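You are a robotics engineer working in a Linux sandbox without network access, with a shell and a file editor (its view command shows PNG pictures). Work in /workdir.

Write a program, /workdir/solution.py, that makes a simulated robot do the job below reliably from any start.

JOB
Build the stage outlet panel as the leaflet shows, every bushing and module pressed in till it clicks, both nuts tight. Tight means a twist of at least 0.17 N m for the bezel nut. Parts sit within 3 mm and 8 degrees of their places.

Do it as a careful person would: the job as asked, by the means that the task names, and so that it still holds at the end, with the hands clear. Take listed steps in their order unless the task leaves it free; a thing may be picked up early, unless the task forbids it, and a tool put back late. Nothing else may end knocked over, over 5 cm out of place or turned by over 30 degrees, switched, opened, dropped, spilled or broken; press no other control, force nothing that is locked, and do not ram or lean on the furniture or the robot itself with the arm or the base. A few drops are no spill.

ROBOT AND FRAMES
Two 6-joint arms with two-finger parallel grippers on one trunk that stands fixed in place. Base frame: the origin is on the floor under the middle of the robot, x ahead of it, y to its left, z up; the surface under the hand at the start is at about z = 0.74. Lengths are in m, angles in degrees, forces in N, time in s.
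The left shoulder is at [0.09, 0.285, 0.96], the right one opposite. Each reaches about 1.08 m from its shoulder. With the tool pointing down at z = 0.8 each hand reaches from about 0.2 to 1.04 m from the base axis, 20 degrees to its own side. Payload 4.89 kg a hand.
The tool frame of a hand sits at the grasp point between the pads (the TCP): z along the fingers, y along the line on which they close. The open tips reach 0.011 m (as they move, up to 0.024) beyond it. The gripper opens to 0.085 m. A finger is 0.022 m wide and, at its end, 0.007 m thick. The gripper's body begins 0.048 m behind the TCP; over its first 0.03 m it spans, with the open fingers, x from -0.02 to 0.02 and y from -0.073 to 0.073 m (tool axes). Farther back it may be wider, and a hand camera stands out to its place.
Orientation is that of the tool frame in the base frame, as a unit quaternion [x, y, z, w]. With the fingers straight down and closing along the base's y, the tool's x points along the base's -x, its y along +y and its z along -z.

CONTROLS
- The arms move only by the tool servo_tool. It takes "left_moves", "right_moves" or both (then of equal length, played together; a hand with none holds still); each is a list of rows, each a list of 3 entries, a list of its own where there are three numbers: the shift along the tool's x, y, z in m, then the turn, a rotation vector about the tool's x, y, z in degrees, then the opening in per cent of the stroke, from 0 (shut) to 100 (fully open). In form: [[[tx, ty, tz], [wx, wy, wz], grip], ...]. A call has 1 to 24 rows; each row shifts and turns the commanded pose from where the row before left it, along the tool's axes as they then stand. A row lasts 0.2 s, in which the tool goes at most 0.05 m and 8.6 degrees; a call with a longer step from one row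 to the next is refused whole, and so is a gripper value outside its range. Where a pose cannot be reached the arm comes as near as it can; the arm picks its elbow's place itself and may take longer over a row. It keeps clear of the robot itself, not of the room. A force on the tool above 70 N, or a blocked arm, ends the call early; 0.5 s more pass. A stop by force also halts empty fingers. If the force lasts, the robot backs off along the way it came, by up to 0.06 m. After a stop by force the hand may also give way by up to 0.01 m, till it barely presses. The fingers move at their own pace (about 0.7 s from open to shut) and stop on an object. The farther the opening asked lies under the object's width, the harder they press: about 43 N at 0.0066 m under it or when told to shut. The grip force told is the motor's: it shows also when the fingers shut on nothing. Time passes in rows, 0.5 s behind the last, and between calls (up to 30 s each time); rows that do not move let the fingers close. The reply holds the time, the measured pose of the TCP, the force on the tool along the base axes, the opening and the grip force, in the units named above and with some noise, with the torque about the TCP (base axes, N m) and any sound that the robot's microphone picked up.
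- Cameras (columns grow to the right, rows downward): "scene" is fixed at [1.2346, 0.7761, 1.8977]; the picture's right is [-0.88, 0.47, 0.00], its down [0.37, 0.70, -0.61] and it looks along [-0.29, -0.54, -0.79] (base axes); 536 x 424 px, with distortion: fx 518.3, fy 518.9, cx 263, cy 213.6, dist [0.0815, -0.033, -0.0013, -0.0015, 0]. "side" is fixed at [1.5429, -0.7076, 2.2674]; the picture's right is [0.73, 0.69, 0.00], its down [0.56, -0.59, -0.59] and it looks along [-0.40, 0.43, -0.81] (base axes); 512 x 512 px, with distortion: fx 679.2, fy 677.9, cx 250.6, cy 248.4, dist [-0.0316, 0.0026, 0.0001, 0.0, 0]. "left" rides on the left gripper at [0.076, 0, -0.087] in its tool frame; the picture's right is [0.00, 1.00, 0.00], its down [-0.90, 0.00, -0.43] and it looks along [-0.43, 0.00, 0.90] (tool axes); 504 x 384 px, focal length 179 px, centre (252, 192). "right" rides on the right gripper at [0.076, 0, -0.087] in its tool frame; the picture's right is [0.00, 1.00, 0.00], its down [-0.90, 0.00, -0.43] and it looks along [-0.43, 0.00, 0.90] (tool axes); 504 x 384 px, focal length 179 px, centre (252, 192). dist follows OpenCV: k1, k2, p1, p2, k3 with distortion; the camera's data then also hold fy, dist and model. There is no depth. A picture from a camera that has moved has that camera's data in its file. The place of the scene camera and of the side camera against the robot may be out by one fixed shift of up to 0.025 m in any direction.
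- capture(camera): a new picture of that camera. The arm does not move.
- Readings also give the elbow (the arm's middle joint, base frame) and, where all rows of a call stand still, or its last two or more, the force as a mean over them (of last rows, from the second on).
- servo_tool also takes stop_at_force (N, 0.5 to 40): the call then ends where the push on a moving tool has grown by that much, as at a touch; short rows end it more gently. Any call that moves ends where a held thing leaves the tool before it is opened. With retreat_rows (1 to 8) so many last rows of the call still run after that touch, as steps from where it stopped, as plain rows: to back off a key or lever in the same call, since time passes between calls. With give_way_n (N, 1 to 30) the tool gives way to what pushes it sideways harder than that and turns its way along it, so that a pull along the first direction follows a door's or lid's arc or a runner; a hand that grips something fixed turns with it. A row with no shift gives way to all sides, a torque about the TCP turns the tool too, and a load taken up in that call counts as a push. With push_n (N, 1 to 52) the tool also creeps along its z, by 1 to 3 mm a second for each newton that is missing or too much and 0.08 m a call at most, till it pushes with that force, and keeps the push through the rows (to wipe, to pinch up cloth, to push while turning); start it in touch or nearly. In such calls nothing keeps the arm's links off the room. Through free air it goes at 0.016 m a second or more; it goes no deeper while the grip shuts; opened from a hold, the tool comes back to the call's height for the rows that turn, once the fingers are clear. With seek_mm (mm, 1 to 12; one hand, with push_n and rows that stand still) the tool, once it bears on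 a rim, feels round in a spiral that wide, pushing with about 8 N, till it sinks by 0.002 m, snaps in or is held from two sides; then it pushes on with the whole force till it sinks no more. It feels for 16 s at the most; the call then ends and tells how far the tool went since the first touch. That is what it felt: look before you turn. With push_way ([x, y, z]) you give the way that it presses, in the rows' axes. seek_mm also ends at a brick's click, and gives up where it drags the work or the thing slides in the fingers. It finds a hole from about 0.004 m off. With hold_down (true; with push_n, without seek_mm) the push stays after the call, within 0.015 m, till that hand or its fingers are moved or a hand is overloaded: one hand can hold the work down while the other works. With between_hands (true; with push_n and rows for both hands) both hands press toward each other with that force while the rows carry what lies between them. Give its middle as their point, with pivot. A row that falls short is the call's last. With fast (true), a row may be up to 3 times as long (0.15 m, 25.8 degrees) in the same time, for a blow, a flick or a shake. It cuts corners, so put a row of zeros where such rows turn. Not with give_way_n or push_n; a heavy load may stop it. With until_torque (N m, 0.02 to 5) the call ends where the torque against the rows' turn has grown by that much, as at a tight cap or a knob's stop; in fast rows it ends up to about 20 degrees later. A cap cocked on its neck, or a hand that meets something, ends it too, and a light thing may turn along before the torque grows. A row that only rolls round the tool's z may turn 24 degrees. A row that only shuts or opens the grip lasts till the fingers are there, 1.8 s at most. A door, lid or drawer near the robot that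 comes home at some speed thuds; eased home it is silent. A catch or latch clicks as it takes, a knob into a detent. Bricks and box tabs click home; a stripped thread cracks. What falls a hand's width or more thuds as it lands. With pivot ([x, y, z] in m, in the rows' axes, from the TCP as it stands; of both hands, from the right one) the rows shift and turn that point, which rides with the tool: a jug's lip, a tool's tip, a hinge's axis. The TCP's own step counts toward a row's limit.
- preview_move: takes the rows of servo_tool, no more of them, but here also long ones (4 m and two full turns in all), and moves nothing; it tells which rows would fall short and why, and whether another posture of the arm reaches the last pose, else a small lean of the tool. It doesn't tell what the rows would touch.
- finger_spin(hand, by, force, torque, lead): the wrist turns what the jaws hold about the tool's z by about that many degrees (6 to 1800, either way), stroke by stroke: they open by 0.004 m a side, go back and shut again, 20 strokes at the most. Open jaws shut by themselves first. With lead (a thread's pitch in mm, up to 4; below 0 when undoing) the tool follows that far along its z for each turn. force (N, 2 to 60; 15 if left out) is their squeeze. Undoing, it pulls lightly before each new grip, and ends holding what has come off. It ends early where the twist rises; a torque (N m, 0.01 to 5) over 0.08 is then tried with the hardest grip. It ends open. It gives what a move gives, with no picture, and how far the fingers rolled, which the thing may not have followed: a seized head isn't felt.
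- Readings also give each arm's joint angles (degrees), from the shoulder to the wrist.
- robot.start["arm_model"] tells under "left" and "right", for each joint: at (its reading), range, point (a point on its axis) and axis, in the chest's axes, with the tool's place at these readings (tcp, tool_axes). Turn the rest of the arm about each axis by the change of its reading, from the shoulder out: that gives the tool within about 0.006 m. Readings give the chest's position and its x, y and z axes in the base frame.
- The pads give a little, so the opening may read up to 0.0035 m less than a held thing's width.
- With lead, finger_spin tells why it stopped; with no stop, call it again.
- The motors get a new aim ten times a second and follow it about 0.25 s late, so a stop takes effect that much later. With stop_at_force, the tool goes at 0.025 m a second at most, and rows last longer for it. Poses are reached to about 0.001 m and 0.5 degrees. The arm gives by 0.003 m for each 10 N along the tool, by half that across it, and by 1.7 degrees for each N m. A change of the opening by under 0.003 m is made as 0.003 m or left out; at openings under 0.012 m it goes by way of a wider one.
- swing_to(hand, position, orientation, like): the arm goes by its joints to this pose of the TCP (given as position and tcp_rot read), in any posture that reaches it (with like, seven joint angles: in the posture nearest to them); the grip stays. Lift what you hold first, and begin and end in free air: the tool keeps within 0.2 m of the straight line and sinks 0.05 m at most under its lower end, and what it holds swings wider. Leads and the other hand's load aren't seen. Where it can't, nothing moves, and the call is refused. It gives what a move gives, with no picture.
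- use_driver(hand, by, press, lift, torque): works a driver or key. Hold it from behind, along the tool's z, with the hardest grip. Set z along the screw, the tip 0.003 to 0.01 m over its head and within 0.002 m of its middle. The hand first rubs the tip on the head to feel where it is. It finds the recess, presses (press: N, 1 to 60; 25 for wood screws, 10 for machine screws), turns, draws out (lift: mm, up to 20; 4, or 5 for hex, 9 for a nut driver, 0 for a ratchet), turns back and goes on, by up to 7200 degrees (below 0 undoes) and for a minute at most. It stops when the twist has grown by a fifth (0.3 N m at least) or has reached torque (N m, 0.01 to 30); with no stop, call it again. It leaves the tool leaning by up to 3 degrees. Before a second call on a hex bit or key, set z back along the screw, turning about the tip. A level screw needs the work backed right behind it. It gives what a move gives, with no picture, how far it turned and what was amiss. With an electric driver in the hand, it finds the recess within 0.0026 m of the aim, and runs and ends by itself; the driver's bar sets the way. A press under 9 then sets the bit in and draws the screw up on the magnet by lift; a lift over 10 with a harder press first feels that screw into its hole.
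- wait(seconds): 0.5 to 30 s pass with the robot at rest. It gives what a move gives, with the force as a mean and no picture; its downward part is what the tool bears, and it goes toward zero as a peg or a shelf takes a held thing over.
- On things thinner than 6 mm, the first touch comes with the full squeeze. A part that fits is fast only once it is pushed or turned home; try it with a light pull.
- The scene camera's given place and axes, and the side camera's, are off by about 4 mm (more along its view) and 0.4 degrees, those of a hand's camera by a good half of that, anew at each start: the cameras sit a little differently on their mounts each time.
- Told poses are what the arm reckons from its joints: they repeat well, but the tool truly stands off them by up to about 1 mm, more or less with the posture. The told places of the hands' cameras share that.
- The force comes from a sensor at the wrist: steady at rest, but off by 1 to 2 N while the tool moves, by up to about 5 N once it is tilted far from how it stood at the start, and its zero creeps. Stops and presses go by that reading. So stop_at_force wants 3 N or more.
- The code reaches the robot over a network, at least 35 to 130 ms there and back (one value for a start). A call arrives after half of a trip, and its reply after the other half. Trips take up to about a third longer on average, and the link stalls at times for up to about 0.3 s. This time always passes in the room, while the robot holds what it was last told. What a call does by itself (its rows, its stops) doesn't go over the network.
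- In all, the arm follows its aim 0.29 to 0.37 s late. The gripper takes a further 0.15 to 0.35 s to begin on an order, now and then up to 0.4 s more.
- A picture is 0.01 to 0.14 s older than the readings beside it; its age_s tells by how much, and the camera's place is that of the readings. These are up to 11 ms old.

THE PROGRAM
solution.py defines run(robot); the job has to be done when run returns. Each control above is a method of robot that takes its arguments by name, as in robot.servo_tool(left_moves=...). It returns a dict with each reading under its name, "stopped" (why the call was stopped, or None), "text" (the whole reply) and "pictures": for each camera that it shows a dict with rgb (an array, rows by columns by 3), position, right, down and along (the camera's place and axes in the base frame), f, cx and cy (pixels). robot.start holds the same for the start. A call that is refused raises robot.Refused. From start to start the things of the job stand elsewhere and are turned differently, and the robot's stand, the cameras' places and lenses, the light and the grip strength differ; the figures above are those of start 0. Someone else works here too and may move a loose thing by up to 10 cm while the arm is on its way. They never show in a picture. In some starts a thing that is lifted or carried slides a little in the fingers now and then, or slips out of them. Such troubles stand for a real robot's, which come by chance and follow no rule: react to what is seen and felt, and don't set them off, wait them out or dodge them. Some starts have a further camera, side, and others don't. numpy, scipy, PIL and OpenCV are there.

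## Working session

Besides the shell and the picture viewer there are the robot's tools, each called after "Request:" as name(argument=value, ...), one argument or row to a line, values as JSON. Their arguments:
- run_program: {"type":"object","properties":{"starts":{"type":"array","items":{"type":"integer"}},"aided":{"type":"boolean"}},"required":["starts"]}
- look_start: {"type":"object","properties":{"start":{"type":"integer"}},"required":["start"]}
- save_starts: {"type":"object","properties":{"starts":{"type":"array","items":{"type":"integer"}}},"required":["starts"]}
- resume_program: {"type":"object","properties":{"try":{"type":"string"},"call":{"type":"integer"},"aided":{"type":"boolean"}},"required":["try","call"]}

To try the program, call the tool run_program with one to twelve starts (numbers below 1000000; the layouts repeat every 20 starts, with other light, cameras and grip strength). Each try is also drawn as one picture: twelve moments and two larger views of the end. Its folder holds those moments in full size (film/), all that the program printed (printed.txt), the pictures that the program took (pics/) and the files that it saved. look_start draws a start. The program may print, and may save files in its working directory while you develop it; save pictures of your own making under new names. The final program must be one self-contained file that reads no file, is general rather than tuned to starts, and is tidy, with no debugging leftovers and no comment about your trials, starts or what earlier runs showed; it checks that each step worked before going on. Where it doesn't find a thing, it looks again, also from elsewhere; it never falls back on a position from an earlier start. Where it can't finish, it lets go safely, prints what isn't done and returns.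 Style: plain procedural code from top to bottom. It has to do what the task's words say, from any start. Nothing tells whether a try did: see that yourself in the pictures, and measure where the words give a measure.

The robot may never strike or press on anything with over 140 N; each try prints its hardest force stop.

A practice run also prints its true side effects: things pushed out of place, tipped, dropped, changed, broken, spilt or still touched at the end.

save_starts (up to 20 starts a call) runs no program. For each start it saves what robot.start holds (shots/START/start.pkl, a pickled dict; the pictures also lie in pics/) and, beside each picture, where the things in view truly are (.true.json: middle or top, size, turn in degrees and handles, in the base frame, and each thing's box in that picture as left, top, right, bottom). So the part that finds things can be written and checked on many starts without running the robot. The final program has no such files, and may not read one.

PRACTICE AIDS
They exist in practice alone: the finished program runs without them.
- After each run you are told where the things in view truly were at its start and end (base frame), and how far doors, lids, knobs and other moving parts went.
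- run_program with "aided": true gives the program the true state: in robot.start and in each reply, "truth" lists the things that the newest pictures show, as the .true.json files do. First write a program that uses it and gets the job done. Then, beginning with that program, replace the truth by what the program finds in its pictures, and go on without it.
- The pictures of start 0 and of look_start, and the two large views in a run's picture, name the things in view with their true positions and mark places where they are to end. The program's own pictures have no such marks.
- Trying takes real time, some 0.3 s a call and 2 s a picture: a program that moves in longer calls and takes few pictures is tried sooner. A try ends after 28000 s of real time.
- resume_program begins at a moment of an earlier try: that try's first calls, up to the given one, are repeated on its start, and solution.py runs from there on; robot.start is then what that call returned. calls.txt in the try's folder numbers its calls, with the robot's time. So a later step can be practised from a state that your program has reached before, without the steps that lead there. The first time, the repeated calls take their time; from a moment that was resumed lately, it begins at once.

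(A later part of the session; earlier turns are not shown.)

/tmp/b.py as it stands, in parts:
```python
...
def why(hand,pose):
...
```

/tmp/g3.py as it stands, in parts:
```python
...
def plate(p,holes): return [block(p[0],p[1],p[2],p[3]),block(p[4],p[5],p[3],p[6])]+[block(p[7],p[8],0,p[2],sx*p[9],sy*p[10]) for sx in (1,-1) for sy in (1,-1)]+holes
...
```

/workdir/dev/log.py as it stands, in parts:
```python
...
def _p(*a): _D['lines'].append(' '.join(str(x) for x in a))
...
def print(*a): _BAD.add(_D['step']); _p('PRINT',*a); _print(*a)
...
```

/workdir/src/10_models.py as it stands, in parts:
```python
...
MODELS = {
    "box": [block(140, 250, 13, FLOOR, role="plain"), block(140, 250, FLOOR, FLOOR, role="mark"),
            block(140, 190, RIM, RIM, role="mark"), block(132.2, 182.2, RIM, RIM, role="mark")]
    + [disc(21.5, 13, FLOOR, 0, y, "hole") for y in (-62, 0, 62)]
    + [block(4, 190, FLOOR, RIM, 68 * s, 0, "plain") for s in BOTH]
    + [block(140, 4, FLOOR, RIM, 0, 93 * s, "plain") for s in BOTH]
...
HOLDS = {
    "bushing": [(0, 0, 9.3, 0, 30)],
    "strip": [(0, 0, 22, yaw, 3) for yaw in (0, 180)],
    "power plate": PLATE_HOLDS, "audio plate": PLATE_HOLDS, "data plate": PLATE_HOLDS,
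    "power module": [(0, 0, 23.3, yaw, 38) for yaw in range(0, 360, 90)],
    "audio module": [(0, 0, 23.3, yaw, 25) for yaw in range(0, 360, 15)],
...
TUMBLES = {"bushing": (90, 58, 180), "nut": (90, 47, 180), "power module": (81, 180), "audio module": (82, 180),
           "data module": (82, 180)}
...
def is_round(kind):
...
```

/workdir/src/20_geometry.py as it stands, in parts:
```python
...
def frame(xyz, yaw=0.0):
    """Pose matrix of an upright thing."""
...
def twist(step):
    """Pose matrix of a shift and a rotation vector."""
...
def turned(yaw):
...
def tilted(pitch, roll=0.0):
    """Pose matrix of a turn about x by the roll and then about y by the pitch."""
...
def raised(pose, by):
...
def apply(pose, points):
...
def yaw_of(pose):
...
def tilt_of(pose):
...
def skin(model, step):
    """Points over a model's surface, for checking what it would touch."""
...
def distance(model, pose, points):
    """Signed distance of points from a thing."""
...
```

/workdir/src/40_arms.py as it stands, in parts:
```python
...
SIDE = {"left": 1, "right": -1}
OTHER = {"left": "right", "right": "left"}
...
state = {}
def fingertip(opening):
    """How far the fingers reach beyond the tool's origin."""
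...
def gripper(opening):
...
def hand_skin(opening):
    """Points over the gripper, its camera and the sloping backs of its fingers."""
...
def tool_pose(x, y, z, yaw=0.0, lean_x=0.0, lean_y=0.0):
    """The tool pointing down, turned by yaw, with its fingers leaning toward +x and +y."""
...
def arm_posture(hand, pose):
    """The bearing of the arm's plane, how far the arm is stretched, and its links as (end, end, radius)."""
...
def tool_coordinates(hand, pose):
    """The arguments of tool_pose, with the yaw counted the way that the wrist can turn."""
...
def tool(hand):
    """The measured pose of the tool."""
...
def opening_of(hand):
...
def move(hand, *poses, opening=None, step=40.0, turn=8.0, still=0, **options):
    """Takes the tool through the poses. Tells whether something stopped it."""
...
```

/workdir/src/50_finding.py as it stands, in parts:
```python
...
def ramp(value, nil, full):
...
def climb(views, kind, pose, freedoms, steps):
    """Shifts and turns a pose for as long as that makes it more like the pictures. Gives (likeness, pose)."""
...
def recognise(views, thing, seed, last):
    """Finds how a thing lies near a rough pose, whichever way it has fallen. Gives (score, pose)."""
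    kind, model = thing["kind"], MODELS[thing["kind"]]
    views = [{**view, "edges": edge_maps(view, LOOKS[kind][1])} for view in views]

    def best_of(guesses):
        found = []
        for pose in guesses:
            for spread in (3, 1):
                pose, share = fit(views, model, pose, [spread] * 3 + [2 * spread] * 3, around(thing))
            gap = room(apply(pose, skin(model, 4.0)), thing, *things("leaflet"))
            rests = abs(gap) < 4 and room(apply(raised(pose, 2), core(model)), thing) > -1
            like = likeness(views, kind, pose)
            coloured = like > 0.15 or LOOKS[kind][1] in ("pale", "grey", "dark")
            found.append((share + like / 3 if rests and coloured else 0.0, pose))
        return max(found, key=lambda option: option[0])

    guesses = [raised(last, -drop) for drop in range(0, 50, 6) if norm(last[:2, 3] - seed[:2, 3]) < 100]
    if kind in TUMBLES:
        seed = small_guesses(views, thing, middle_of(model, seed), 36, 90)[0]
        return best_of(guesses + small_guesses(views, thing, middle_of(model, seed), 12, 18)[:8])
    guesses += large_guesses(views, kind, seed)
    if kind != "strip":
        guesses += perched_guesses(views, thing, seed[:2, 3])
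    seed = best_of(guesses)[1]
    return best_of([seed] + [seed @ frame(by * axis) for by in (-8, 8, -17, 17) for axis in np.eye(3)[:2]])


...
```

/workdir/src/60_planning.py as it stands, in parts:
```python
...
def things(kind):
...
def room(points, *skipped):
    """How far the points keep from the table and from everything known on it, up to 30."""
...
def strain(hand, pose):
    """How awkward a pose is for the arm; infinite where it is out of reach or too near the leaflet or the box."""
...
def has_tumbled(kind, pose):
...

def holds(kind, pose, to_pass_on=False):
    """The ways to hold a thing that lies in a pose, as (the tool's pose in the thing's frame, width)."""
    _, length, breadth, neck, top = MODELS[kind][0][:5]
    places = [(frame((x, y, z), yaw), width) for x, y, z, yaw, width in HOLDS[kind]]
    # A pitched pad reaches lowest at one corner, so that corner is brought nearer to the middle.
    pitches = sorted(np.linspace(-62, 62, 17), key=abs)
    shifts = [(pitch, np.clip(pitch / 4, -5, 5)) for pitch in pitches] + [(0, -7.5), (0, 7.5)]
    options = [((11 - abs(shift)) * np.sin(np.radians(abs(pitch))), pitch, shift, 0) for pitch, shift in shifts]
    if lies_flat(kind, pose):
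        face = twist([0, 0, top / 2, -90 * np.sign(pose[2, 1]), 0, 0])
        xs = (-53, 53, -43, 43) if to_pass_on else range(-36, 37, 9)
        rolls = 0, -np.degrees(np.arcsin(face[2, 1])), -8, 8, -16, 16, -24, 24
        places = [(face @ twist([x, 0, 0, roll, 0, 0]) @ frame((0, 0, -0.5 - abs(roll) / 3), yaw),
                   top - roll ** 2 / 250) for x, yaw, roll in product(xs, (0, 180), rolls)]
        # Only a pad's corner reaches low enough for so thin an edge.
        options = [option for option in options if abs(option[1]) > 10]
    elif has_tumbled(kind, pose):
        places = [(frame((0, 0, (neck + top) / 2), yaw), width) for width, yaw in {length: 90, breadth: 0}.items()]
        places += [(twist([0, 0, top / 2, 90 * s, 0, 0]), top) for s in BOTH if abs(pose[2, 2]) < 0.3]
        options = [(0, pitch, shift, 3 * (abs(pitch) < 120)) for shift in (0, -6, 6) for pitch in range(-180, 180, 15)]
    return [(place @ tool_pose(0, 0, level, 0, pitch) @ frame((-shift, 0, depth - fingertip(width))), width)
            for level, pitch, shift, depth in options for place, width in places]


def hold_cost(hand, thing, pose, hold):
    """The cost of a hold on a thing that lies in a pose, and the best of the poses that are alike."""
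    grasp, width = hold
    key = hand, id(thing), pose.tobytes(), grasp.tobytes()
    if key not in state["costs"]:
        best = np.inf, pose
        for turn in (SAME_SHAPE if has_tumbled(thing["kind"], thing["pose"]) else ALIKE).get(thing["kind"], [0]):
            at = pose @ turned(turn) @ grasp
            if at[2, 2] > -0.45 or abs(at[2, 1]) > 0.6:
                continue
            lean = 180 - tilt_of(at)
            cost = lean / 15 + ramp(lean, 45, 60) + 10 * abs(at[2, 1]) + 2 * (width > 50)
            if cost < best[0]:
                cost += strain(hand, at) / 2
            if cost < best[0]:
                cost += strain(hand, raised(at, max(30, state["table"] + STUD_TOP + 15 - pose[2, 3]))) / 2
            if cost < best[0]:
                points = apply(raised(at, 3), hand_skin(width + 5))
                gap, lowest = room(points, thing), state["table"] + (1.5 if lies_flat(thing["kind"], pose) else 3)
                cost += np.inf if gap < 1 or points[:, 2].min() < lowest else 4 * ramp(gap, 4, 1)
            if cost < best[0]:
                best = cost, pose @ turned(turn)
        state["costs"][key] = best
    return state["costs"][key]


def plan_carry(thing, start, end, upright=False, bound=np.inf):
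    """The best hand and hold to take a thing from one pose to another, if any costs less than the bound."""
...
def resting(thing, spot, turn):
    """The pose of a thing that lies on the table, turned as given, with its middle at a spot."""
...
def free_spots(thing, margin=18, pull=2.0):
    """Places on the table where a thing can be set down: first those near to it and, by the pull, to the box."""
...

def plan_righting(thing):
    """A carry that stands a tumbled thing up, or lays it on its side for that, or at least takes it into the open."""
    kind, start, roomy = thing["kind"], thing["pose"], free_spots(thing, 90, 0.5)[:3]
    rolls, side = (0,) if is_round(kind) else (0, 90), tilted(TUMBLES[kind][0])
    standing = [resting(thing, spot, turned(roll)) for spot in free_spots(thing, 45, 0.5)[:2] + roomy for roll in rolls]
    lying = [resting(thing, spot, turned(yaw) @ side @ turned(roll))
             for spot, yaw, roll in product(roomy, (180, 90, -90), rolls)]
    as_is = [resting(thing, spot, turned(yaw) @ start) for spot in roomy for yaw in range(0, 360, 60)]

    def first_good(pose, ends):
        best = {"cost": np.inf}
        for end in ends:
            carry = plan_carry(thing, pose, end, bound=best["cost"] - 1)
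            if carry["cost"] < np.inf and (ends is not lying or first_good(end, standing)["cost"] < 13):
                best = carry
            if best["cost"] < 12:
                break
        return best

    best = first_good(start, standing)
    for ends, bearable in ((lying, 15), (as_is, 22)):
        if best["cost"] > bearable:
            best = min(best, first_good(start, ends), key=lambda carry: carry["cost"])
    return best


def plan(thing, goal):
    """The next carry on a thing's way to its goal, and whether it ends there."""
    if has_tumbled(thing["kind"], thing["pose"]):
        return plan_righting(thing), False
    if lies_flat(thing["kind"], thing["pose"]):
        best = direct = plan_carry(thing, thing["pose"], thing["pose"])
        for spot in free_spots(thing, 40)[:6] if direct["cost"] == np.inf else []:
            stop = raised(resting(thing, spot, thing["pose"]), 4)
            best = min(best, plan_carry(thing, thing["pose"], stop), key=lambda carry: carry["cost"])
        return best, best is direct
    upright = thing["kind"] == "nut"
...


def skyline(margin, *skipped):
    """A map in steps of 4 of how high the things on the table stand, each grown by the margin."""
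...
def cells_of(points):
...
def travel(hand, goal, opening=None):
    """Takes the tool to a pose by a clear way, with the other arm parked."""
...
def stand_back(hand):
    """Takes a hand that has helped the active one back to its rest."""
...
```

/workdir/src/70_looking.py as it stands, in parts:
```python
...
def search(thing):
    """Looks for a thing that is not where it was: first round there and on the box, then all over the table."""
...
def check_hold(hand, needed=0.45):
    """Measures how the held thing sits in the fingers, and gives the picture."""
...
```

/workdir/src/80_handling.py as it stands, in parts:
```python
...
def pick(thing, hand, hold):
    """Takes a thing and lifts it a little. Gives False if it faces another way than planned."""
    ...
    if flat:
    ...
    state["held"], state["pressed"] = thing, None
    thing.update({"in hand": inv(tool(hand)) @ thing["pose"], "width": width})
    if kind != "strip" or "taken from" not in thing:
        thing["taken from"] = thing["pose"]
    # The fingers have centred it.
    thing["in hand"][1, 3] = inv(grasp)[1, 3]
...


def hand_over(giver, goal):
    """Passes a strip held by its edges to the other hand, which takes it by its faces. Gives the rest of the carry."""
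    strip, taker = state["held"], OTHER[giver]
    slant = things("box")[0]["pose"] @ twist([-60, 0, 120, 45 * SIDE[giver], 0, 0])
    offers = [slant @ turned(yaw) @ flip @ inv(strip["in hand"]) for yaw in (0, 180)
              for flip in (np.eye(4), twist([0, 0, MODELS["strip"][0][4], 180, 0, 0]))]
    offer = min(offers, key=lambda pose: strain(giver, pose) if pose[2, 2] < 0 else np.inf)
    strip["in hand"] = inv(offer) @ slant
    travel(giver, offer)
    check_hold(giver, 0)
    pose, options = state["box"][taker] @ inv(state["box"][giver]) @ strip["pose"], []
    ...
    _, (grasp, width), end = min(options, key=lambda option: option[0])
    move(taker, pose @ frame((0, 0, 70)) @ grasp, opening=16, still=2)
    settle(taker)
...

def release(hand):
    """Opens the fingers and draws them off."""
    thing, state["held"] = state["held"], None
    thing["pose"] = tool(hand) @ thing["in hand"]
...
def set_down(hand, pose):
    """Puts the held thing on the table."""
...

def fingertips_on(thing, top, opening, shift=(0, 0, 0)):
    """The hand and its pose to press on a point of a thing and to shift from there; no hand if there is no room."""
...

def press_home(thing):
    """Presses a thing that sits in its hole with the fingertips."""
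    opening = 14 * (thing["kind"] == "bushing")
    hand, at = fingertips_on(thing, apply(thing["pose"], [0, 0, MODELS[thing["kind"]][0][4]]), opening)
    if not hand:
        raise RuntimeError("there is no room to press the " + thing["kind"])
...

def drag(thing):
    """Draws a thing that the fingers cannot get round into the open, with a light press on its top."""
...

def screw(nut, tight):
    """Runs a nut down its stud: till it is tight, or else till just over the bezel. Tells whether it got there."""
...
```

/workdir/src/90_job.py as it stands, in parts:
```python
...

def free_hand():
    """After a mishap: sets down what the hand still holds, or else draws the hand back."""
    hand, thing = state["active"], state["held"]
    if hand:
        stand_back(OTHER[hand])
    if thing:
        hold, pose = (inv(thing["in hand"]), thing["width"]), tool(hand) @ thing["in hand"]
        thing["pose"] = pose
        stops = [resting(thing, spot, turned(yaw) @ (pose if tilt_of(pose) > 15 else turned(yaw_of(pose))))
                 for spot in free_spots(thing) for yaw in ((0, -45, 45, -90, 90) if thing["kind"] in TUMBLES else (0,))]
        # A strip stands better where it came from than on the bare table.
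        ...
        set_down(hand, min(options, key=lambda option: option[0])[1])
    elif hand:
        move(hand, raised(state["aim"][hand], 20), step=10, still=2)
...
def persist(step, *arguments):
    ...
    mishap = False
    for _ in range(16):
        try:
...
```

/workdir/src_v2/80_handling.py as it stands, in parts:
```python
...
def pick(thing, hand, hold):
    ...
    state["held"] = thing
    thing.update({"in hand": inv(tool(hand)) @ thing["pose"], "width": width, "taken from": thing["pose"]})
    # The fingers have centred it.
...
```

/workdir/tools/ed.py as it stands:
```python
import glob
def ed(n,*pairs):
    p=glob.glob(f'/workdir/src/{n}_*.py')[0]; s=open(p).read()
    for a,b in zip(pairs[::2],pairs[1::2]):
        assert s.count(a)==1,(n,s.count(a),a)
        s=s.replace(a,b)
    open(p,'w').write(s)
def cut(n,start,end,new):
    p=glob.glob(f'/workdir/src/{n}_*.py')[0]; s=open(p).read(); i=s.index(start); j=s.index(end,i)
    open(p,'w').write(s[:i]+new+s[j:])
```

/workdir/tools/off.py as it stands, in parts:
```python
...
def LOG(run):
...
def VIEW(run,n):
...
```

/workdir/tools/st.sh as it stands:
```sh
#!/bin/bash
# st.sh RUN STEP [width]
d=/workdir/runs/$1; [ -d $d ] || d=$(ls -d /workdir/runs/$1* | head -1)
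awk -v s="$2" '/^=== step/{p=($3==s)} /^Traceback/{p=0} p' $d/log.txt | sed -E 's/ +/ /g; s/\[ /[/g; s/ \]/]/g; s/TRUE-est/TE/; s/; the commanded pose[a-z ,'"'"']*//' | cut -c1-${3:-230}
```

View /workdir/v/a.png

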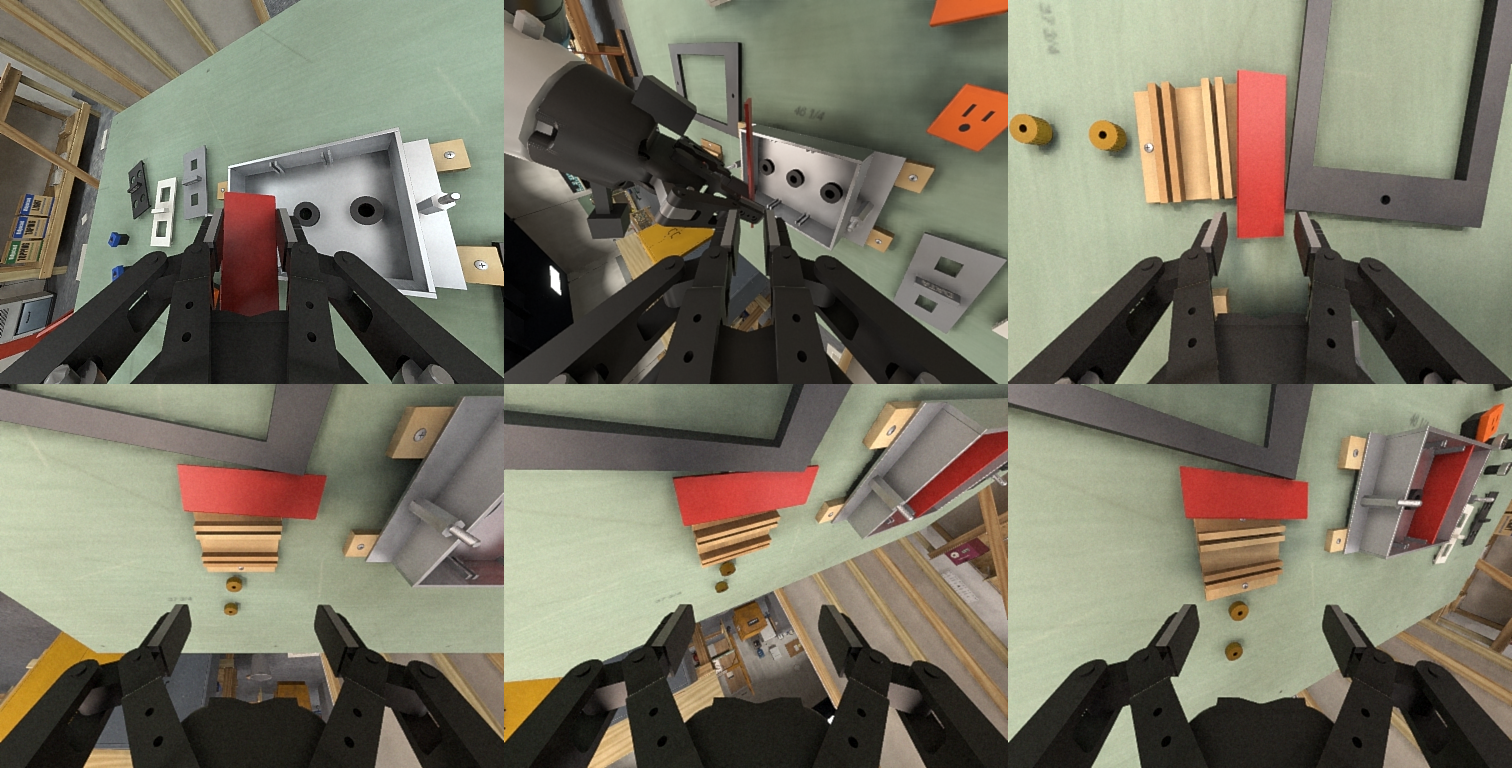

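```bash
cd /workdir && cat > /tmp/a.py <<'E'
exec(open('/workdir/tools/off.py').read())
import re
from scipy.spatial import cKDTree
for f in sorted(glob.glob('/workdir/runs/0[23]*/log.txt')):
    L=open(f).read().split('\n')
    for i,l in enumerate(L):
        if 'fit/hand_over' in l:
            g=[x for x in L[i-6:i] if ' travel ' in x]
            if not g: continue
            P=lambda s:[float(x) for x in re.search(r'\[(.*?)\]',s)[1].split()]
            G=tool_pose(*P(g[-1])); A=tool_pose(*P(L[i-1])); B=tool_pose(*P(L[i+1]))
            tr=cKDTree(apply(G,hand_skin(38)))
            d=[tr.query(apply(X,hand_skin(16))) for X in (A,(A+B)/2,B)]
            k=d[2][0].argmin()
            print(f.split('/')[-2],np.round(P(g[-1])),np.round(P(L[i+1])),[round(x[0].min()) for x in d],'STOP' if 'stopped' in L[i+1] else '', (hand_skin(16)[k].round(),hand_skin(38)[d[2][1][k]].round()) if 'stopped' in L[i+1] else '')
E
python3 /tmp/a.py | tail -32
```

```text
023_start15 [751.  -2. 890.  -3.   9.  45.] [808.  34. 893.  -8. -17. -44.] [44, 30, 23]  
023_start15 [842.  -1. 889. -12.  34.  40.] [779.  34. 894.   8.  17. -44.] [37, 24, 12]  
023_start16 [745.  -1. 887.  -0.   0.  54.] [804.  37. 896.   5.  18. -44.] [53, 33, 15]  
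023_start16 [747.   2. 890.  -8.  25.  35.] [802.  34. 896.   7.  18. -44.] [47, 26, 15]  
023_start18 [769.   1. 883.  -1.   1.  53.] [819.  33. 892.  -3.  -9. -45.] [41, 27, 13]  
023_start7 [756.   2. 891.   8. -25.  35.] [819.  35. 894.  -7. -17. -43.] [31, 23, 15]  
023_start7 [ 759.    1.  890. -170.   26.  -43.] [806. -34. 893.   3.  -9.  45.] [43, 18, 15]  
025_start32 [760.   5. 890.  -4.  17.  28.] [805.  33. 893.  -2.  -9. -45.] [24, 20, 14]  
025_start32 [840.   0. 887.   0.  -1.  46.] [791.  34. 895.   7.  17. -44.] [37, 23, 14]  
025_start33 [841.  -1. 889. -14.  34.  40.] [775.  36. 891.  -3.  -1. -45.] [41, 30, 15]  
025_start33 [770.   3. 889.  -0.   0.  37.] [819.  35. 892.  -6. -18. -44.] [29, 20, 16]  
025_start34 [760.   6. 888.  -2.   8.  29.] [815.  32. 895.   4.   9. -44.] [31, 20, 14]  
025_start34 [762.   0. 891.   4. -12.  36.] [820.  30. 898. -14. -17. -42.] [31, 21, 13]  
025_start36 [768.  -2. 888.   0.  -1.  45.] [817.  32. 894.  -2.  -8. -45.] [36, 25, 12]  
025_start38 [855.  -1. 886.  -8.  18.  52.] [804.  34. 897.   6.  17. -44.] [39, 22, 12]  
025_start38 [748.   0. 891.  -5.  17.  36.] [807.  35. 894.  -6. -17. -44.] [40, 31, 29]  
027_start18 [841.  -1. 888. -12.  34.  40.] [774.  32. 894.   0.   0. -45.] [37, 27, 10]  
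027_start18 [849.   0. 887.   0.  -0.  44.] [790.  34. 895.   6.  17. -44.] [39, 28, 25]  
027_start34 [756.  -1. 885.  12. -27.  50.] [819.  33. 894.  -4.  -9. -44.] [40, 28, 15]  
027_start34 [847.   2. 882.   1.  -0.  52.] [789.  32. 896.   7.  17. -44.] [43, 27, 22]  
027_start35 [752.   3. 886.  -0.   0.  45.] [808.  36. 894.  -7. -17. -44.] [37, 26, 21]  
027_start37 [751.   4. 884.   0.   0.  45.] [808.  35. 894.  -6. -17. -44.] [37, 25, 23]  
027_start38 [842.   1. 886. -14.  34.  40.] [773.  32. 894.  -0.  -0. -44.] [38, 27, 12]  
027_start38 [751.   3. 885.  -0.  -0.  45.] [808.  34. 894.  -7. -17. -44.] [37, 25, 22]  
027_start39 [845.  -0. 888.  -9.  25.  42.] [774.  32. 893.  -1.   0. -45.] [45, 33, 21]  
027_start39 [846.  -3. 890.  -7.  17.  44.] [790.  34. 895.   6.  17. -44.] [37, 24, 16]  
031_start44 [749.   6. 889. 176.  16.  28.] [808.  34. 895.  -6. -17. -44.] [32, 28, 26]  
031_start45 [838.   8. 886. 169.  40.  24.] [805.  67. 928.   2.   8. -44.] [9, 2, 0] STOP (array([ -8., -18.,  18.]), array([ -5., -50., -32.]))
031_start46 [765.   2. 891.   6. -17.  36.] [818.  35. 894.  -6. -17. -44.] [27, 17, 12]  
031_start46 [752.  -6. 886.   5.  16. -29.] [803. -32. 894.  -5.   9.  45.] [32, 22, 14]  
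031_start47 [765.  -1. 892.   5. -17.  36.] [820.  31. 894.  -8. -17. -44.] [28, 18, 13]  
031_start47 [ 749.    3.  891. -174.   17.  -44.] [802. -35. 893.  -4.   9.  44.] [47, 30, 18]  
```

```bash
cd /workdir && python3 - <<'E'
exec(open('tools/ed.py').read())
cut(80,'def hand_over(','    move(taker, pose @ frame((0, 0, 70))','''def hand_over(giver, goal):
    """Passes a strip held by its edges to the other hand, which takes it by its faces. Gives the rest of the carry."""
    strip, taker = state["held"], OTHER[giver]
    slant = things("box")[0]["pose"] @ twist([-60, 0, 120, 45 * SIDE[giver], 0, 0])
    offer, (grasp, width), end = plan_hand_over(giver, slant, goal)
    strip["in hand"] = inv(offer) @ slant
    travel(giver, offer)
    check_hold(giver, 0)
    pose = state["box"][taker] @ inv(state["box"][giver]) @ strip["pose"]
''')
ed(60,'def plan(thing, goal):','''def plan_turning_over(plate):
    """A carry that stands an overturned plate on one end, so that it tips onto its feet."""
    best = {"cost": np.inf}
    for spot, yaw, end in product(free_spots(plate, 70, 0.5)[:4], (90, -90, 0, 180), (0, 180)):
        stop = resting(plate, spot, turned(yaw) @ tilted(76) @ turned(end))
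        best = min(best, plan_carry(plate, plate["pose"], stop, bound=best["cost"]), key=lambda carry: carry["cost"])
    return best


def plan_hand_over(giver, slant, goal):
    """How to offer the held strip in a slanting pose: the giver's pose, the taker's hold and the strip's last pose."""
    strip, taker, options = state["held"], OTHER[giver], []
    offers = [slant @ turned(yaw) @ flip @ inv(strip["in hand"]) for yaw in (0, 180)
              for flip in (np.eye(4), twist([0, 0, MODELS["strip"][0][4], 180, 0, 0]))]
    for (grasp, width), x in product(holds("strip", goal), range(-36, 37, 12)):
        hold = frame((x, 0, 0)) @ grasp, width
        cost, end = hold_cost(taker, strip, goal, hold)
        cost += strain(taker, slant @ hold[0]) + abs(x) / 20
        swept = np.vstack([apply(slant @ frame((0, 0, up)) @ hold[0], hand_skin(16)) for up in (0, 25, 50)])
        for offer in offers:
            if offer[2, 2] < 0:
                gap = distance(gripper(opening_of(giver) + 10), offer, swept).min()
                options.append((cost + strain(giver, offer) + 20 * ramp(gap, 12, 0), offer, hold, end))
    return min(options, key=lambda option: option[0])[1:]


def plan_drag(thing):
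    """The shifts along the table that bring a thing into the open and within easy reach, the best first."""
    points, options = apply(thing["pose"], skin(MODELS[thing["kind"]], 4.0)), []
    steps = skyline(2, thing) - points[:, 2].min()
    space = np.minimum(4 * distance_transform_edt((steps < 7) & (steps > -20)), 40)
    for bearing, length in product(np.radians(range(0, 360, 30)), (15, 30, 50, 70)):
        shift = length * np.array([np.cos(bearing), np.sin(bearing), 0])
        blocked = min(room(points + part * shift + [0, 0, 3], thing) for part in np.linspace(0.2, 1, 9)) <= 0
        stretch = min(arm_posture(hand, tool_pose(*points.mean(0) + shift))[1] for hand in SIDE)
        if length == 15 or not blocked:
            cost = length / 8 - space[cells_of(points + shift)].mean() + 50 * blocked + max(0, stretch - 800) / 2
            options.append((cost, shift))
    return [shift for _, shift in sorted(options, key=lambda option: option[0])]


def touches(thing, point, opening):
    """The hands and poses that bring the fingertips to a point on a thing or astride it, the easiest first."""
    options, skipped = [], [thing] if opening < 20 else []
    for hand, yaw, pitch in product(SIDE, range(0, 360, 15), range(-50, 51, 10)):
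        at = frame(point, yaw) @ tool_pose(0, 0, 0, 0, pitch) @ frame((-11 * np.sign(pitch), 0, -fingertip(opening)))
        options.append((strain(hand, at) + strain(hand, raised(at, 50)) + abs(pitch) / 5, hand, at))
    for cost, hand, at in sorted(options, key=lambda option: option[0]):
        if cost < np.inf and room(apply(at, hand_skin(opening)), *skipped) > 1.5:
            yield hand, at


def plan(thing, goal):''',
'''        return plan_righting(thing), False
''','''        return plan_righting(thing), False
    if is_overturned(thing["kind"], thing["pose"]):
        return plan_turning_over(thing), False
''','''def holds(kind''','''def is_overturned(kind, pose):
    return "plate" in kind and tilt_of(pose) > 120


def holds(kind''','''    elif has_tumbled(kind, pose):
        places = [(frame((0, 0, (neck''','''    elif is_overturned(kind, pose):
        places = [(tilted(180) @ frame((x, 0, -top - 4), yaw), breadth) for x in (-55, 55) for yaw in (0, 180)]
    elif has_tumbled(kind, pose):
        places = [(frame((0, 0, (neck''')
cut(80,'def fingertips_on(','def press_home(','')
ed(80,'''    hand, at = fingertips_on(thing, apply(thing["pose"], [0, 0, MODELS[thing["kind"]][0][4]]), opening)
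''','''    hand, at = next(touches(thing, apply(thing["pose"], [0, 0, MODELS[thing["kind"]][0][4]]), opening), (None, None))
''','''    release(hand)
    thing["pose"] = pose
''','''    release(hand)
    thing.update(pose=pose, astray=thing["kind"] not in TUMBLES and tilt_of(pose) > 15)
''')
cut(80,'def drag(','def screw(','''def pull(hand, at, opening, shift):
    """Slides a thing along: between the fingers if they come open, else under a light press of their tips."""
    travel(hand, raised(at, 40 if opening else 12), opening)
    touched = move(hand, raised(at, 0 if opening else -10), step=3, still=1, stop_at_force=5)
    if opening:
        move(hand, opening=0, still=2)
    if opening or touched:
        start = raised(tool(hand), 2 if opening else -1.5)
        move(hand, start, frame(shift) @ start, step=6, still=1, stop_at_force=20)
    if opening:
        move(hand, opening=opening, still=2)
    move(hand, raised(tool(hand), 35), step=8, still=1)


def drag(thing):
    """Draws a thing on which there is no proper hold to a better place."""
    kind, model, shifts = thing["kind"], MODELS[thing["kind"]], plan_drag(thing)[:6]
    spots = [apply(thing["pose"], [x, 0, np.mean(model[0][3:5])]) for x in sorted({hold[0] for hold in HOLDS[kind]})]
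    foot, heights = apply(thing["pose"], skin(model, 4.0))[:, 2].min(), skyline(5) - 5
    thing["astray"] = True
    for opening, spot in product((0,) if kind == "strip" else (50, 68, 85, 0), spots):
        point = [*spot[:2], foot + 4 if opening else heights[cells_of(spot[None])][0]]
        for hand, at in touches(thing, point + (0 if opening else 5) * shifts[0] / norm(shifts[0]), opening):
            for shift in shifts:
                end = frame(shift) @ at
                if strain(hand, end) < np.inf and room(apply(end, hand_skin(opening)), thing) > 1:
                    return pull(hand, at, opening, shift)
    raise RuntimeError("there is no hold on the " + kind)


''')
ed(80,'''    thing.update({"in hand": inv(tool(hand)) @ thing["pose"], "width": width})
    if kind != "strip" or "taken from" not in thing:
        thing["taken from"] = thing["pose"]
''','''    thing.update({"in hand": inv(tool(hand)) @ thing["pose"], "width": width, "taken at": tool(hand)})
    thing.setdefault("home", thing["pose"])
''')
cut(90,'def free_hand(','    elif hand:','''def free_hand():
    """After a mishap: sets down what the hand still holds, or else draws the hand back."""
    hand, thing = state["active"], state["held"]
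    if hand:
        stand_back(OTHER[hand])
    if thing:
        hold, pose = (inv(thing["in hand"]), thing["width"]), tool(hand) @ thing["in hand"]
        thing["pose"], turn = pose, pose if tilt_of(pose) > 15 else turned(yaw_of(pose))
        stops = [thing["taken at"] @ thing["in hand"]] if state["pressed"] is not thing else [thing["taken from"]]
''')
E
sed -n '/^def free_hand/,/^def persist/p' src_v7/90_job.py
```

```text
def free_hand():
    """After a mishap: sets down what the hand still holds, or else draws the hand back."""
    hand, thing = state["active"], state["held"]
    if hand:
        stand_back(OTHER[hand])
    if thing:
        hold, pose = (inv(thing["in hand"]), thing["width"]), tool(hand) @ thing["in hand"]
        thing["pose"] = pose
        stops = [resting(thing, spot, turned(yaw) @ (pose if tilt_of(pose) > 15 else turned(yaw_of(pose))))
                 for spot in free_spots(thing) for yaw in ((0, -45, 45, -90, 90) if thing["kind"] in TUMBLES else (0,))]
        # A strip stands better where it came from than on the bare table.
        if thing["width"] < 5 and hold_cost(hand, thing, thing["taken from"], hold)[0] < np.inf:
            stops = []
        options = [hold_cost(hand, thing, stop, hold) for stop in [thing["taken from"]] + stops]
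        set_down(hand, min(options, key=lambda option: option[0])[1])
    elif hand:
        move(hand, raised(state["aim"][hand], 20), step=10, still=2)
        settle(hand)


def persist(step, *arguments):
```

```bash
cd /workdir && python3 - <<'E'
exec(open('tools/ed.py').read())
cut(90,'def free_hand(','    elif hand:','''def free_hand():
    """After a mishap: sets down what the hand still holds, or else draws the hand back."""
    hand, thing = state["active"], state["held"]
    if hand:
        stand_back(OTHER[hand])
    if thing:
        hold, pose = (inv(thing["in hand"]), thing["width"]), tool(hand) @ thing["in hand"]
        thing["pose"], turn = pose, pose if tilt_of(pose) > 15 else turned(yaw_of(pose))
        yaws = (0, -45, 45, -90, 90) if thing["kind"] in TUMBLES else (0,)
        stops = [resting(thing, spot, turned(yaw) @ turn) for spot in free_spots(thing) for yaw in yaws]
        options = [hold_cost(hand, thing, stop, hold) for stop in [thing["taken from"]] + stops]
        # A strip stands better in its rack than on the bare table.
        if thing["width"] < 5 and hold_cost(hand, thing, thing["home"], hold)[0] < np.inf:
            options = [hold_cost(hand, thing, thing["home"], hold)]
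        set_down(hand, min(options, key=lambda option: option[0])[1])
''')
ed(80,'"taken at": tool(hand)','"taken from": thing["pose"]',
'''    strip["in hand"] = inv(offer) @ slant
''','''    flip = inv(offer @ strip["in hand"]) @ slant
    strip["in hand"], strip["taken from"] = strip["in hand"] @ flip, strip["taken from"] @ flip
''')
ed(90,'for _ in range(16):','for _ in range(24):')
ed(50,'''    seed = best_of(guesses)[1]
    return best_of([seed] + [seed @ frame(by * axis) for by in (-8, 8, -17, 17) for axis in np.eye(3)[:2]])
''','''    near = best_of(guesses)[1]
    score, pose = best_of([near] + [near @ frame(by * axis) for by in (-8, 8, -17, 17) for axis in np.eye(3)[:2]])
    if "plate" in kind and score < 0.9:
        turns = [turned(yaw_of(seed)) @ tilted(pitch, 180) for pitch in (0, -10, 10)]
        return best_of([pose] + [climb(views, kind, resting(thing, seed[:2, 3], turn), 2, [3])[1] for turn in turns])
    return score, pose
''')
E
python3 tools/fails.py 031_start44:6:0; cat > /tmp/a.py <<'E'
exec(open('/workdir/tools/off.py').read())
def pull(hand,at,opening,shift): print('pull',hand,tool_coordinates(hand,at),opening,shift)
for run,n,k in (('031_start47',477,'data plate'),('031_start45',914,'audio module'),('031_start45',931,'audio module'),('031_start45',944,'audio module')):
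    D=LOG(run); n=[v['n'] for v in D['views'] if v['n']>=n][0]; VIEW(run,n); t=[t for t in things(k) if t.get('astray')][0]; t0=time.time()
    print(k,t['pose'][:3,3],np.round(plan_drag(t)[:3]).tolist())
    try: drag(t)
    except RuntimeError as e: print(e)
    print(time.time()-t0)
D=LOG('031_start44'); VIEW('031_start44',518); t=things('data plate')[0]
for p in (0,10,-10):
  for yaw in (8,60,100):
    t['pose']=resting(t,np.array([863,192.+60*(yaw>10)]),turned(yaw)@tilted(p,180)); t0=time.time(); c=plan_turning_over(t)
    print(p,yaw,c['cost'],time.time()-t0,*([tool_coordinates(c['hand'],c[k]@c['hold'][0]) for k in ('start','end')] if 'hand' in c else []))
E
python3 /tmp/a.py
```

```text
031_start44:6:0 [518, 520, 522] seed [863. 193. 740.] 10 true [([0.863, 0.192, 0.752], -82.0, 180)] got [862. 192. 751.] 179 1.05 was 0.40 like 0.68 18s
data plate [1095.17  150.64  739.38] [[-61.0, 35.0, 0.0], [-70.0, 0.0, 0.0], [-50.0, 0.0, 0.0]]
pull left [1037.15  168.91  762.77  150.     43.3   -25.  ] 68 [-60.62  35.     0.  ]
1.1316139698028564
audio module [1022.01  -79.6   749.72] [[-35.0, -61.0, 0.0], [-25.0, -43.0, 0.0], [-43.0, -25.0, 0.0]]
pull right [ 997.55  -65.63  791.46 -150.     34.64   20.  ] 0 [-15.   -25.98   0.  ]
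1.0306742191314697
audio module [1026.    -88.81  749.71] [[-35.0, -61.0, 0.0], [-43.0, -25.0, 0.0], [-25.0, -43.0, 0.0]]
pull right [1000.44  -75.63  791.37   30.     34.64   20.  ] 0 [-35.   -60.62   0.  ]
0.9662392139434814
audio module [1035.29  -93.13  749.6 ] [[-35.0, -61.0, 0.0], [-43.0, -25.0, 0.0], [-61.0, -35.0, 0.0]]
pull right [1010.68  -79.24  791.17   30.     34.64   20.  ] 0 [-35.   -60.62   0.  ]
0.9896755218505859
0 8 16.93227324551349 0.33940672874450684 [907.14 198.2  769.83   8.    46.05   6.47] [804.49 567.68 761.18  90.     0.   -57.5 ]
0 60 11.972496050504937 0.5711579322814941 [885.29 290.61 769.83  60.    23.25  40.27] [684.49 527.68 761.18  90.     0.   -57.5 ]
0 100 12.123933278675173 0.40543079376220703 [870.74 208.1  769.83 -80.     8.07 -45.79] [684.49 527.68 761.18  90.    -0.   -57.5 ]
10 8 11.439036485223635 0.32790565490722656 [909.68 198.56 762.28   8.    36.14   5.08] [804.49 567.68 761.18  90.     0.   -57.5 ]
10 60 11.305607195298897 0.4581573009490967 [885.41 290.82 761.63  60.    22.12  38.32] [684.49 527.19 763.54  90.     0.   -49.75]
10 100 inf 0.3710603713989258
-10 8 inf 0.30023860931396484
-10 60 11.703483265332626 0.40755128860473633 [ 839.43  211.18  762.28 -120.    -18.25  -31.61] [684.49 527.68 761.18  90.    -0.   -57.5 ]
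-10 100 10.835708004207378 0.36986827850341797 [870.78 207.86 761.63 -80.     7.68 -43.58] [684.49 527.19 763.54  90.    -0.   -49.75]
```

View /workdir/v/a.png

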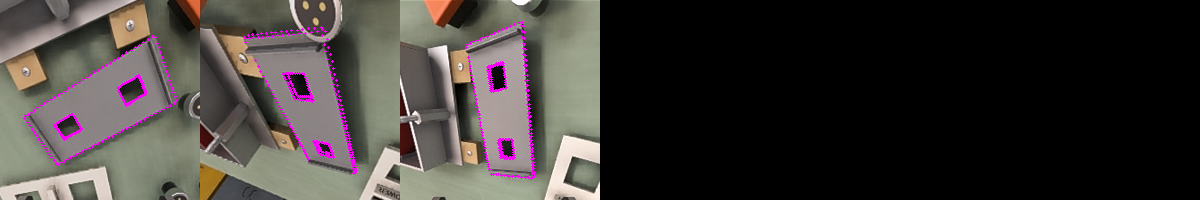

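```bash
cd /workdir && python3 - <<'E'
exec(open('tools/ed.py').read())
cut(60,'def plan_turning_over(','def plan_hand_over(','')
ed(60,'''    if has_tumbled(thing["kind"], thing["pose"]):
        return plan_righting(thing), False
    if is_overturned(thing["kind"], thing["pose"]):
        return plan_turning_over(thing), False
''','''    if has_tumbled(thing["kind"], thing["pose"]) or is_overturned(thing["kind"], thing["pose"]):
        return plan_righting(thing), False
''','''    elif is_overturned(kind, pose):
        places = [(tilted(180) @ frame((x, 0, -top - 4), yaw), breadth) for x in (-55, 55) for yaw in (0, 180)]
''','','''    places = [(frame((x, y, z), yaw), width) for x, y, z, yaw, width in HOLDS[kind]]
''','''    if is_overturned(kind, pose):
        # The hand comes from beyond one end.
        return [(tilted(180) @ turned(end) @ tool_pose(-45, 0, -top, yaw, pitch) @ frame((0, 0, -fingertip(breadth))),
                 breadth) for pitch, end, yaw in product((20, 42, 52, 60), (0, 180), (0, 180))]
    places = [(frame((x, y, z), yaw), width) for x, y, z, yaw, width in HOLDS[kind]]
''')
cut(60,'def plan_righting(','    def first_good(','''def plan_righting(thing):
    """A carry that stands a fallen thing up, or lays it on its side for that, or at least takes it into the open."""
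    kind, start, roomy = thing["kind"], thing["pose"], free_spots(thing, 90, 0.5)[:3]

    def stops(spots, yaws, tilt, rolls):
        return [resting(thing, spot, turned(yaw) @ tilted(tilt) @ turned(roll))
                for spot, yaw, roll in product(spots, yaws, rolls)]

    if kind in TUMBLES:
        rolls = (0,) if is_round(kind) else (0, 90)
        standing = stops(free_spots(thing, 45, 0.5)[:2] + roomy, (0,), 0, rolls)
        lying = stops(roomy, (180, 90, -90), TUMBLES[kind][0], rolls)
    else:
        # A plate is stood on one end, leaning so that it tips onto its feet.
        roomy = free_spots(thing, 60, 0.5)[:4]
        standing, lying = stops(roomy, (90, -90, 180), 76, (0, 180)), []
    as_is = [resting(thing, spot, turned(yaw) @ start) for spot in roomy for yaw in range(0, 360, 60)]

''')
E
cat > /tmp/a.py <<'E'
exec(open('/tmp/b.py').read().split("if __name__")[0])
D=LOG('031_start45'); VIEW('031_start45',921); t=[t for t in things('audio module') if t.get('astray')][0]
c=apply(t['pose'],[0,0,27])
for z in (744,750):
  for hand,yaw,pitch in product(['right'],range(0,360,15),range(-60,61,5)):
    at = frame([*c[:2],z], yaw) @ tool_pose(0, 0, 0, 0, pitch) @ frame((-11 * np.sign(pitch), 0, -fingertip(50)))
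    if strain(hand,at)<np.inf: print(z,yaw,pitch,why(hand,at),round(room(apply(at,hand_skin(50)),t)),round(room(apply(at,hand_skin(50)))))
D=LOG('031_start44'); VIEW('031_start44',518); t=things('data plate')[0]
for p in (0,10,-10):
  for yaw in (8,60,100):
    t['pose']=resting(t,np.array([863,192.+60*(yaw>10)]),turned(yaw)@tilted(p,180)); t0=time.time(); c=plan_righting(t)
    print(p,yaw,round(c['cost'],1),round(time.time()-t0),*([round(tilt_of(c['end']))]+[tool_coordinates(c['hand'],c[k]@c['hold'][0]) for k in ('start','end')] if 'hand' in c else []))
print(free_spots(t,60,.5))
E
python3 /tmp/a.py
```

```text
0 8 inf 0
0 60 6.8 0 180 [837.23 207.37 770.65  60.    10.    17.32] [688.72 435.75 770.65  60.    10.    17.32]
0 100 7.7 0 180 [871.95 201.25 770.65 -80.    -3.47  19.7 ] [723.43 429.62 770.65 -80.    -3.47  19.7 ]
10 8 5.3 0 170 [816.09 185.41 779.78   8.     9.9    1.39] [667.57 473.79 779.78   8.     9.9    1.39]
10 60 12.8 0 76 [ 834.58  202.77  775.16 -120.     21.     36.37] [714.49 452.98 864.01  90.    -0.    52.  ]
10 100 17.6 0 76 [872.41 198.64 777.17 -80.    -5.56  31.51] [834.49 531.16 861.22  90.    -0.    62.  ]
-10 8 inf 0
-10 60 13.1 0 76 [890.09 298.92 777.17  60.   -16.   -27.71] [834.49 531.16 861.22  90.     0.    62.  ]
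-10 100 6.0 0 170 [854.77 298.66 779.78 -80.     1.74  -9.85] [706.26 527.03 779.78 -80.     1.74  -9.85]
[array([714.49, 480.38]), array([714.49, 520.38]), array([834.49, 560.38]), array([804.49, 560.38]), array([774.49, 560.38]), array([714.49, 560.38]), array([ 864.49, -559.62]), array([ 894.49, -559.62]), array([ 774.49, -559.62]), array([ 714.49, -559.62])]
```

```bash
cd /workdir && python3 - <<'E'
exec(open('tools/ed.py').read())
cut(60,'''    if is_overturned(kind, pose):
        # The hand''','    places = [(frame((x, y, z), yaw)','')
ed(60,'''    elif has_tumbled(kind, pose):
        places = [(frame((0, 0, (neck''','''    elif is_overturned(kind, pose):
        places = [(tilted(180) @ frame((x, 0, -top - 5), yaw), breadth) for x in (-55, 55) for yaw in (0, 180)]
    elif has_tumbled(kind, pose):
        places = [(frame((0, 0, (neck''','''            if at[2, 2] > -0.45 or abs(at[2, 1]) > 0.6:
''','''            # The fingers point downward, close about level and hold no thing near its lower end.
            if at[2, 2] > -0.45 or abs(at[2, 1]) > 0.6 or at[2, 3] < pose[2, 3] - 30:
''')
ed(80,'''    for opening, spot in product((0,) if kind == "strip" else (50, 68, 85, 0), spots):
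        point = [*spot[:2], foot + 4 if opening else heights[cells_of(spot[None])][0]]
        for hand, at in touches(thing, point + (0 if opening else 5) * shifts[0] / norm(shifts[0]), opening):
''','''    astride = [] if kind == "strip" else [(50, 0), (68, 0), (85, 0)]
    for (opening, ahead), spot in product(astride + [(0, -3), (0, 5)], spots):
        point = [*spot[:2], foot + 4 if opening else heights[cells_of(spot[None])][0]]
        for hand, at in touches(thing, point + ahead * shifts[0] / norm(shifts[0]), opening):
''')
E
python3 /tmp/a.py; python3 tools/mk.py resume=031_start47:n459 last=6
```

```text
0 8 4.7 0 180 [910.04 198.61 766.81   8.    -0.    -0.  ] [761.52 486.99 766.81   8.    -0.    -0.  ]
0 60 4.1 0 180 [839.25 210.86 766.81  60.     0.    -0.  ] [690.74 439.24 766.81  60.     0.    -0.  ]
0 100 4.4 0 180 [872.55 197.84 766.81 -80.     0.    -0.  ] [724.04 426.21 766.81 -80.     0.    -0.  ]
10 8 4.3 0 170 [811.63 184.78 778.     8.    -2.23  -0.31] [663.12 473.16 778.     8.    -2.23  -0.31]
10 60 12.9 0 76 [ 832.32  198.86  780.4  -120.     18.25   31.61] [714.49 447.44 868.16  90.     0.    57.5 ]
10 100 4.8 0 170 [872.01 200.91 778.   -80.     0.39  -2.22] [723.49 429.29 778.   -80.     0.39  -2.22]
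-10 8 4.7 0 170 [914.37 199.22 778.     8.     2.23   0.31] [765.85 487.6  778.     8.     2.23   0.31]
-10 60 4.3 0 170 [888.94 296.92 778.    60.     1.12   1.95] [740.42 525.3  778.    60.     1.12   1.95]
-10 100 5.0 0 170 [872.8  196.4  758.9  -80.    -0.39   2.22] [724.29 424.78 758.9  -80.    -0.39   2.22]
[array([714.49, 480.38]), array([714.49, 520.38]), array([834.49, 560.38]), array([804.49, 560.38]), array([774.49, 560.38]), array([714.49, 560.38]), array([ 864.49, -559.62]), array([ 894.49, -559.62]), array([ 774.49, -559.62]), array([ 714.49, -559.62])]
resume at call 459
```

Request:
resume_program(
  try="031_start47",
  call=459,
  aided=true,
)

```text
start 47: the program ran to its end; ended at 1141 s after 54 calls; force stops 0; side effects: none; picture: runs/032_start47/film.png
truly, at the start (base frame, m): barrier strip middle [0.935, -0.275, 0.765], turned 90.0 degrees; barrier strip middle [0.895, -0.275, 0.765], turned 90.0 degrees; power faceplate middle [0.956, 0.297, 0.751], turned 92.0 degrees; audio faceplate middle [0.923, 0.426, 0.751], turned 95.0 degrees; data faceplate middle [1.013, 0.134, 0.751], turned 76.0 degrees; panel bezel middle [0.752, -0.301, 0.745], turned 86.0 degrees; cable bushing middle [0.681, -0.071, 0.749], turned 109.0 degrees; cable bushing middle [0.779, -0.044, 0.749], turned 88.0 degrees; cable bushing middle [0.71, 0.007, 0.749], turned 108.0 degrees; power module middle [0.828, 0.209, 0.756], turned 73.0 degrees; power module middle [0.685, 0.193, 0.756], turned 122.0 degrees; audio module middle [0.853, 0.146, 0.756], turned 92.0 degrees; audio module middle [0.842, 0.336, 0.756], turned 88.0 degrees; audio module middle [0.834, 0.286, 0.756], turned 112.0 degrees; audio module middle [0.721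, 0.326, 0.756], turned 60.0 degrees; data module middle [0.784, 0.298, 0.756], turned 108.0 degrees
truly, at the end (base frame, m): barrier strip middle [0.865, 0.031, 0.776], turned 0.0 degrees; barrier strip middle [0.865, -0.031, 0.776], turned 0.0 degrees; power faceplate middle [0.956, 0.297, 0.751], turned 92.0 degrees; audio faceplate middle [0.923, 0.426, 0.751], turned 95.0 degrees; data faceplate middle [0.865, 0.062, 0.801], turned 90.0 degrees; panel bezel middle [0.753, -0.301, 0.745], turned 85.0 degrees; cable bushing middle [0.865, -0.062, 0.757], turned 17.0 degrees; cable bushing middle [0.865, 0.0, 0.757], turned 147.0 degrees; cable bushing middle [0.865, 0.062, 0.757], turned 52.0 degrees; power module middle [0.828, 0.209, 0.756], turned 73.0 degrees; power module middle [0.685, 0.193, 0.756], turned 122.0 degrees; audio module middle [0.853, 0.146, 0.756], turned 92.0 degrees; audio module middle [0.842, 0.336, 0.756], turned 88.0 degrees; audio module middle [0.834, 0.286, 0.756], turned 112.0 degrees; audio module middle [0.721, 0.326, 0.756], turned 60.0 degrees; data module middle [0.784, 0.298, 0.756], turned 108.0 degrees
cut at step 7
```

```bash
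cd /workdir && grep -E "pull|PLAN|RECOG|PRINT" runs/032_start47/log.txt | cut -c1-190; bash tools/st.sh 031_start45 4 100 | grep SEARCH; cat > dev/x7.py <<'E'
_mount=mount; _flipped=set()
def mount(kind,base,place):
    if 'plate' not in kind:
        return True
    if kind not in _flipped:
        _flipped.add(kind); t=things(kind)[0]
        cs=[plan_carry(t,t['pose'],resting(t,s,turned(y)@tilted(102)@turned(e))) for s in free_spots(t,50,0.5)[:4] for y in (90,-90,180,0) for e in (0,180)]
        c=min(cs,key=lambda c:c['cost']+(50 if c.get('hold',(0,0))[1]<50 else 0)); _p('FLIP',c['cost'])
        if c['cost']<np.inf:
            pick(t,c['hand'],c['hold']); set_down(c['hand'],c['end']); return False
    return _mount(kind,base,place)
_MAXSEARCH=8
E
python3 tools/mk.py extra=dev/x7.py last=8
```

```text
RECOG data plate [467, 470, 473] seed [1095.1  151.9  739.7] y-18.0 t0.0 -> [1095.2  151.   739.6] y-16.2 t0.7 score 1.16 (11.2s) TRUE-est [-0.1  0.1 -0.1] yaw -16.0 tilt 0
PLAN data plate at [1095.1  150.9  739.6] y-16.2 t0.0 cost inf None last True (0.3s)
  #475 t1054.2 pull l [1037.   170.2  762.8  149.7   43.1  -25.2] e[-0.1  1.  -0.2] F[-0.4  1.1 -1.2] T[-0.25, -0.14, -0.02] op 68.4/0.1 the left upper arm leant on something, up to 68 N har
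  #476 t1055.9 pull l [1036.5  170.2  764.5  149.6   43.4  -24.8] e[-0.6  1.   1.5] F[-0.1  1.1  1.7] T[-0.18, -0.13, -0.05] op 61.6/40.9 hardest press of base, trunk or arm so far: 64 N 
  #477 t1060.0 pull l [975.4 206.8 766.4 149.6  43.3 -24.8] e[-0.5  1.6 -0.1] F[ 0.4  1.5 -1.7] T[-0.24, -0.01, -0.09] op 61.2/39.8 hardest press of base, trunk or arm so far: 64 N 
  #478 t1061.5 pull l [975.4 206.8 766.4 149.6  43.4 -24.8] e[-0.5  1.6 -0.1] F[ 0.   1.5 -0.3] T[-0.23, -0.03, -0.09] op 68.0/0.0 hardest press of base, trunk or arm so far: 64 N 
  #479 t1063.5 pull l [974.7 207.8 801.7 149.6  43.4 -24.8] e[-0.7  1.   0.3] F[-0.1  1.4 -0.8] T[-0.26, -0.1, -0.08] op 68.0/0.0 hardest press of base, trunk or arm so far: 64 N 
RECOG data plate [490, 492, 494] seed [1033.1  182.9  739.7] y-22.0 t0.0 -> [1035.2  181.4  739.7] y-22.7 t0.3 score 1.14 (14.0s) TRUE-est [-0.3  0.6 -0.2] yaw -23.0 tilt 0
PLAN data plate at [1035.3  181.4  739.7] y-22.7 t0.0 cost 6.7 left last True (0.0s) w40 [1028.4  184.3  776.3  -22.7   28.6  -12. ] [857.9  61.4 826.4  -0.   31.   -0. ]
SEARCH strip from [868.4 -27. 808.8] y16.6 t2.7 at n292
```

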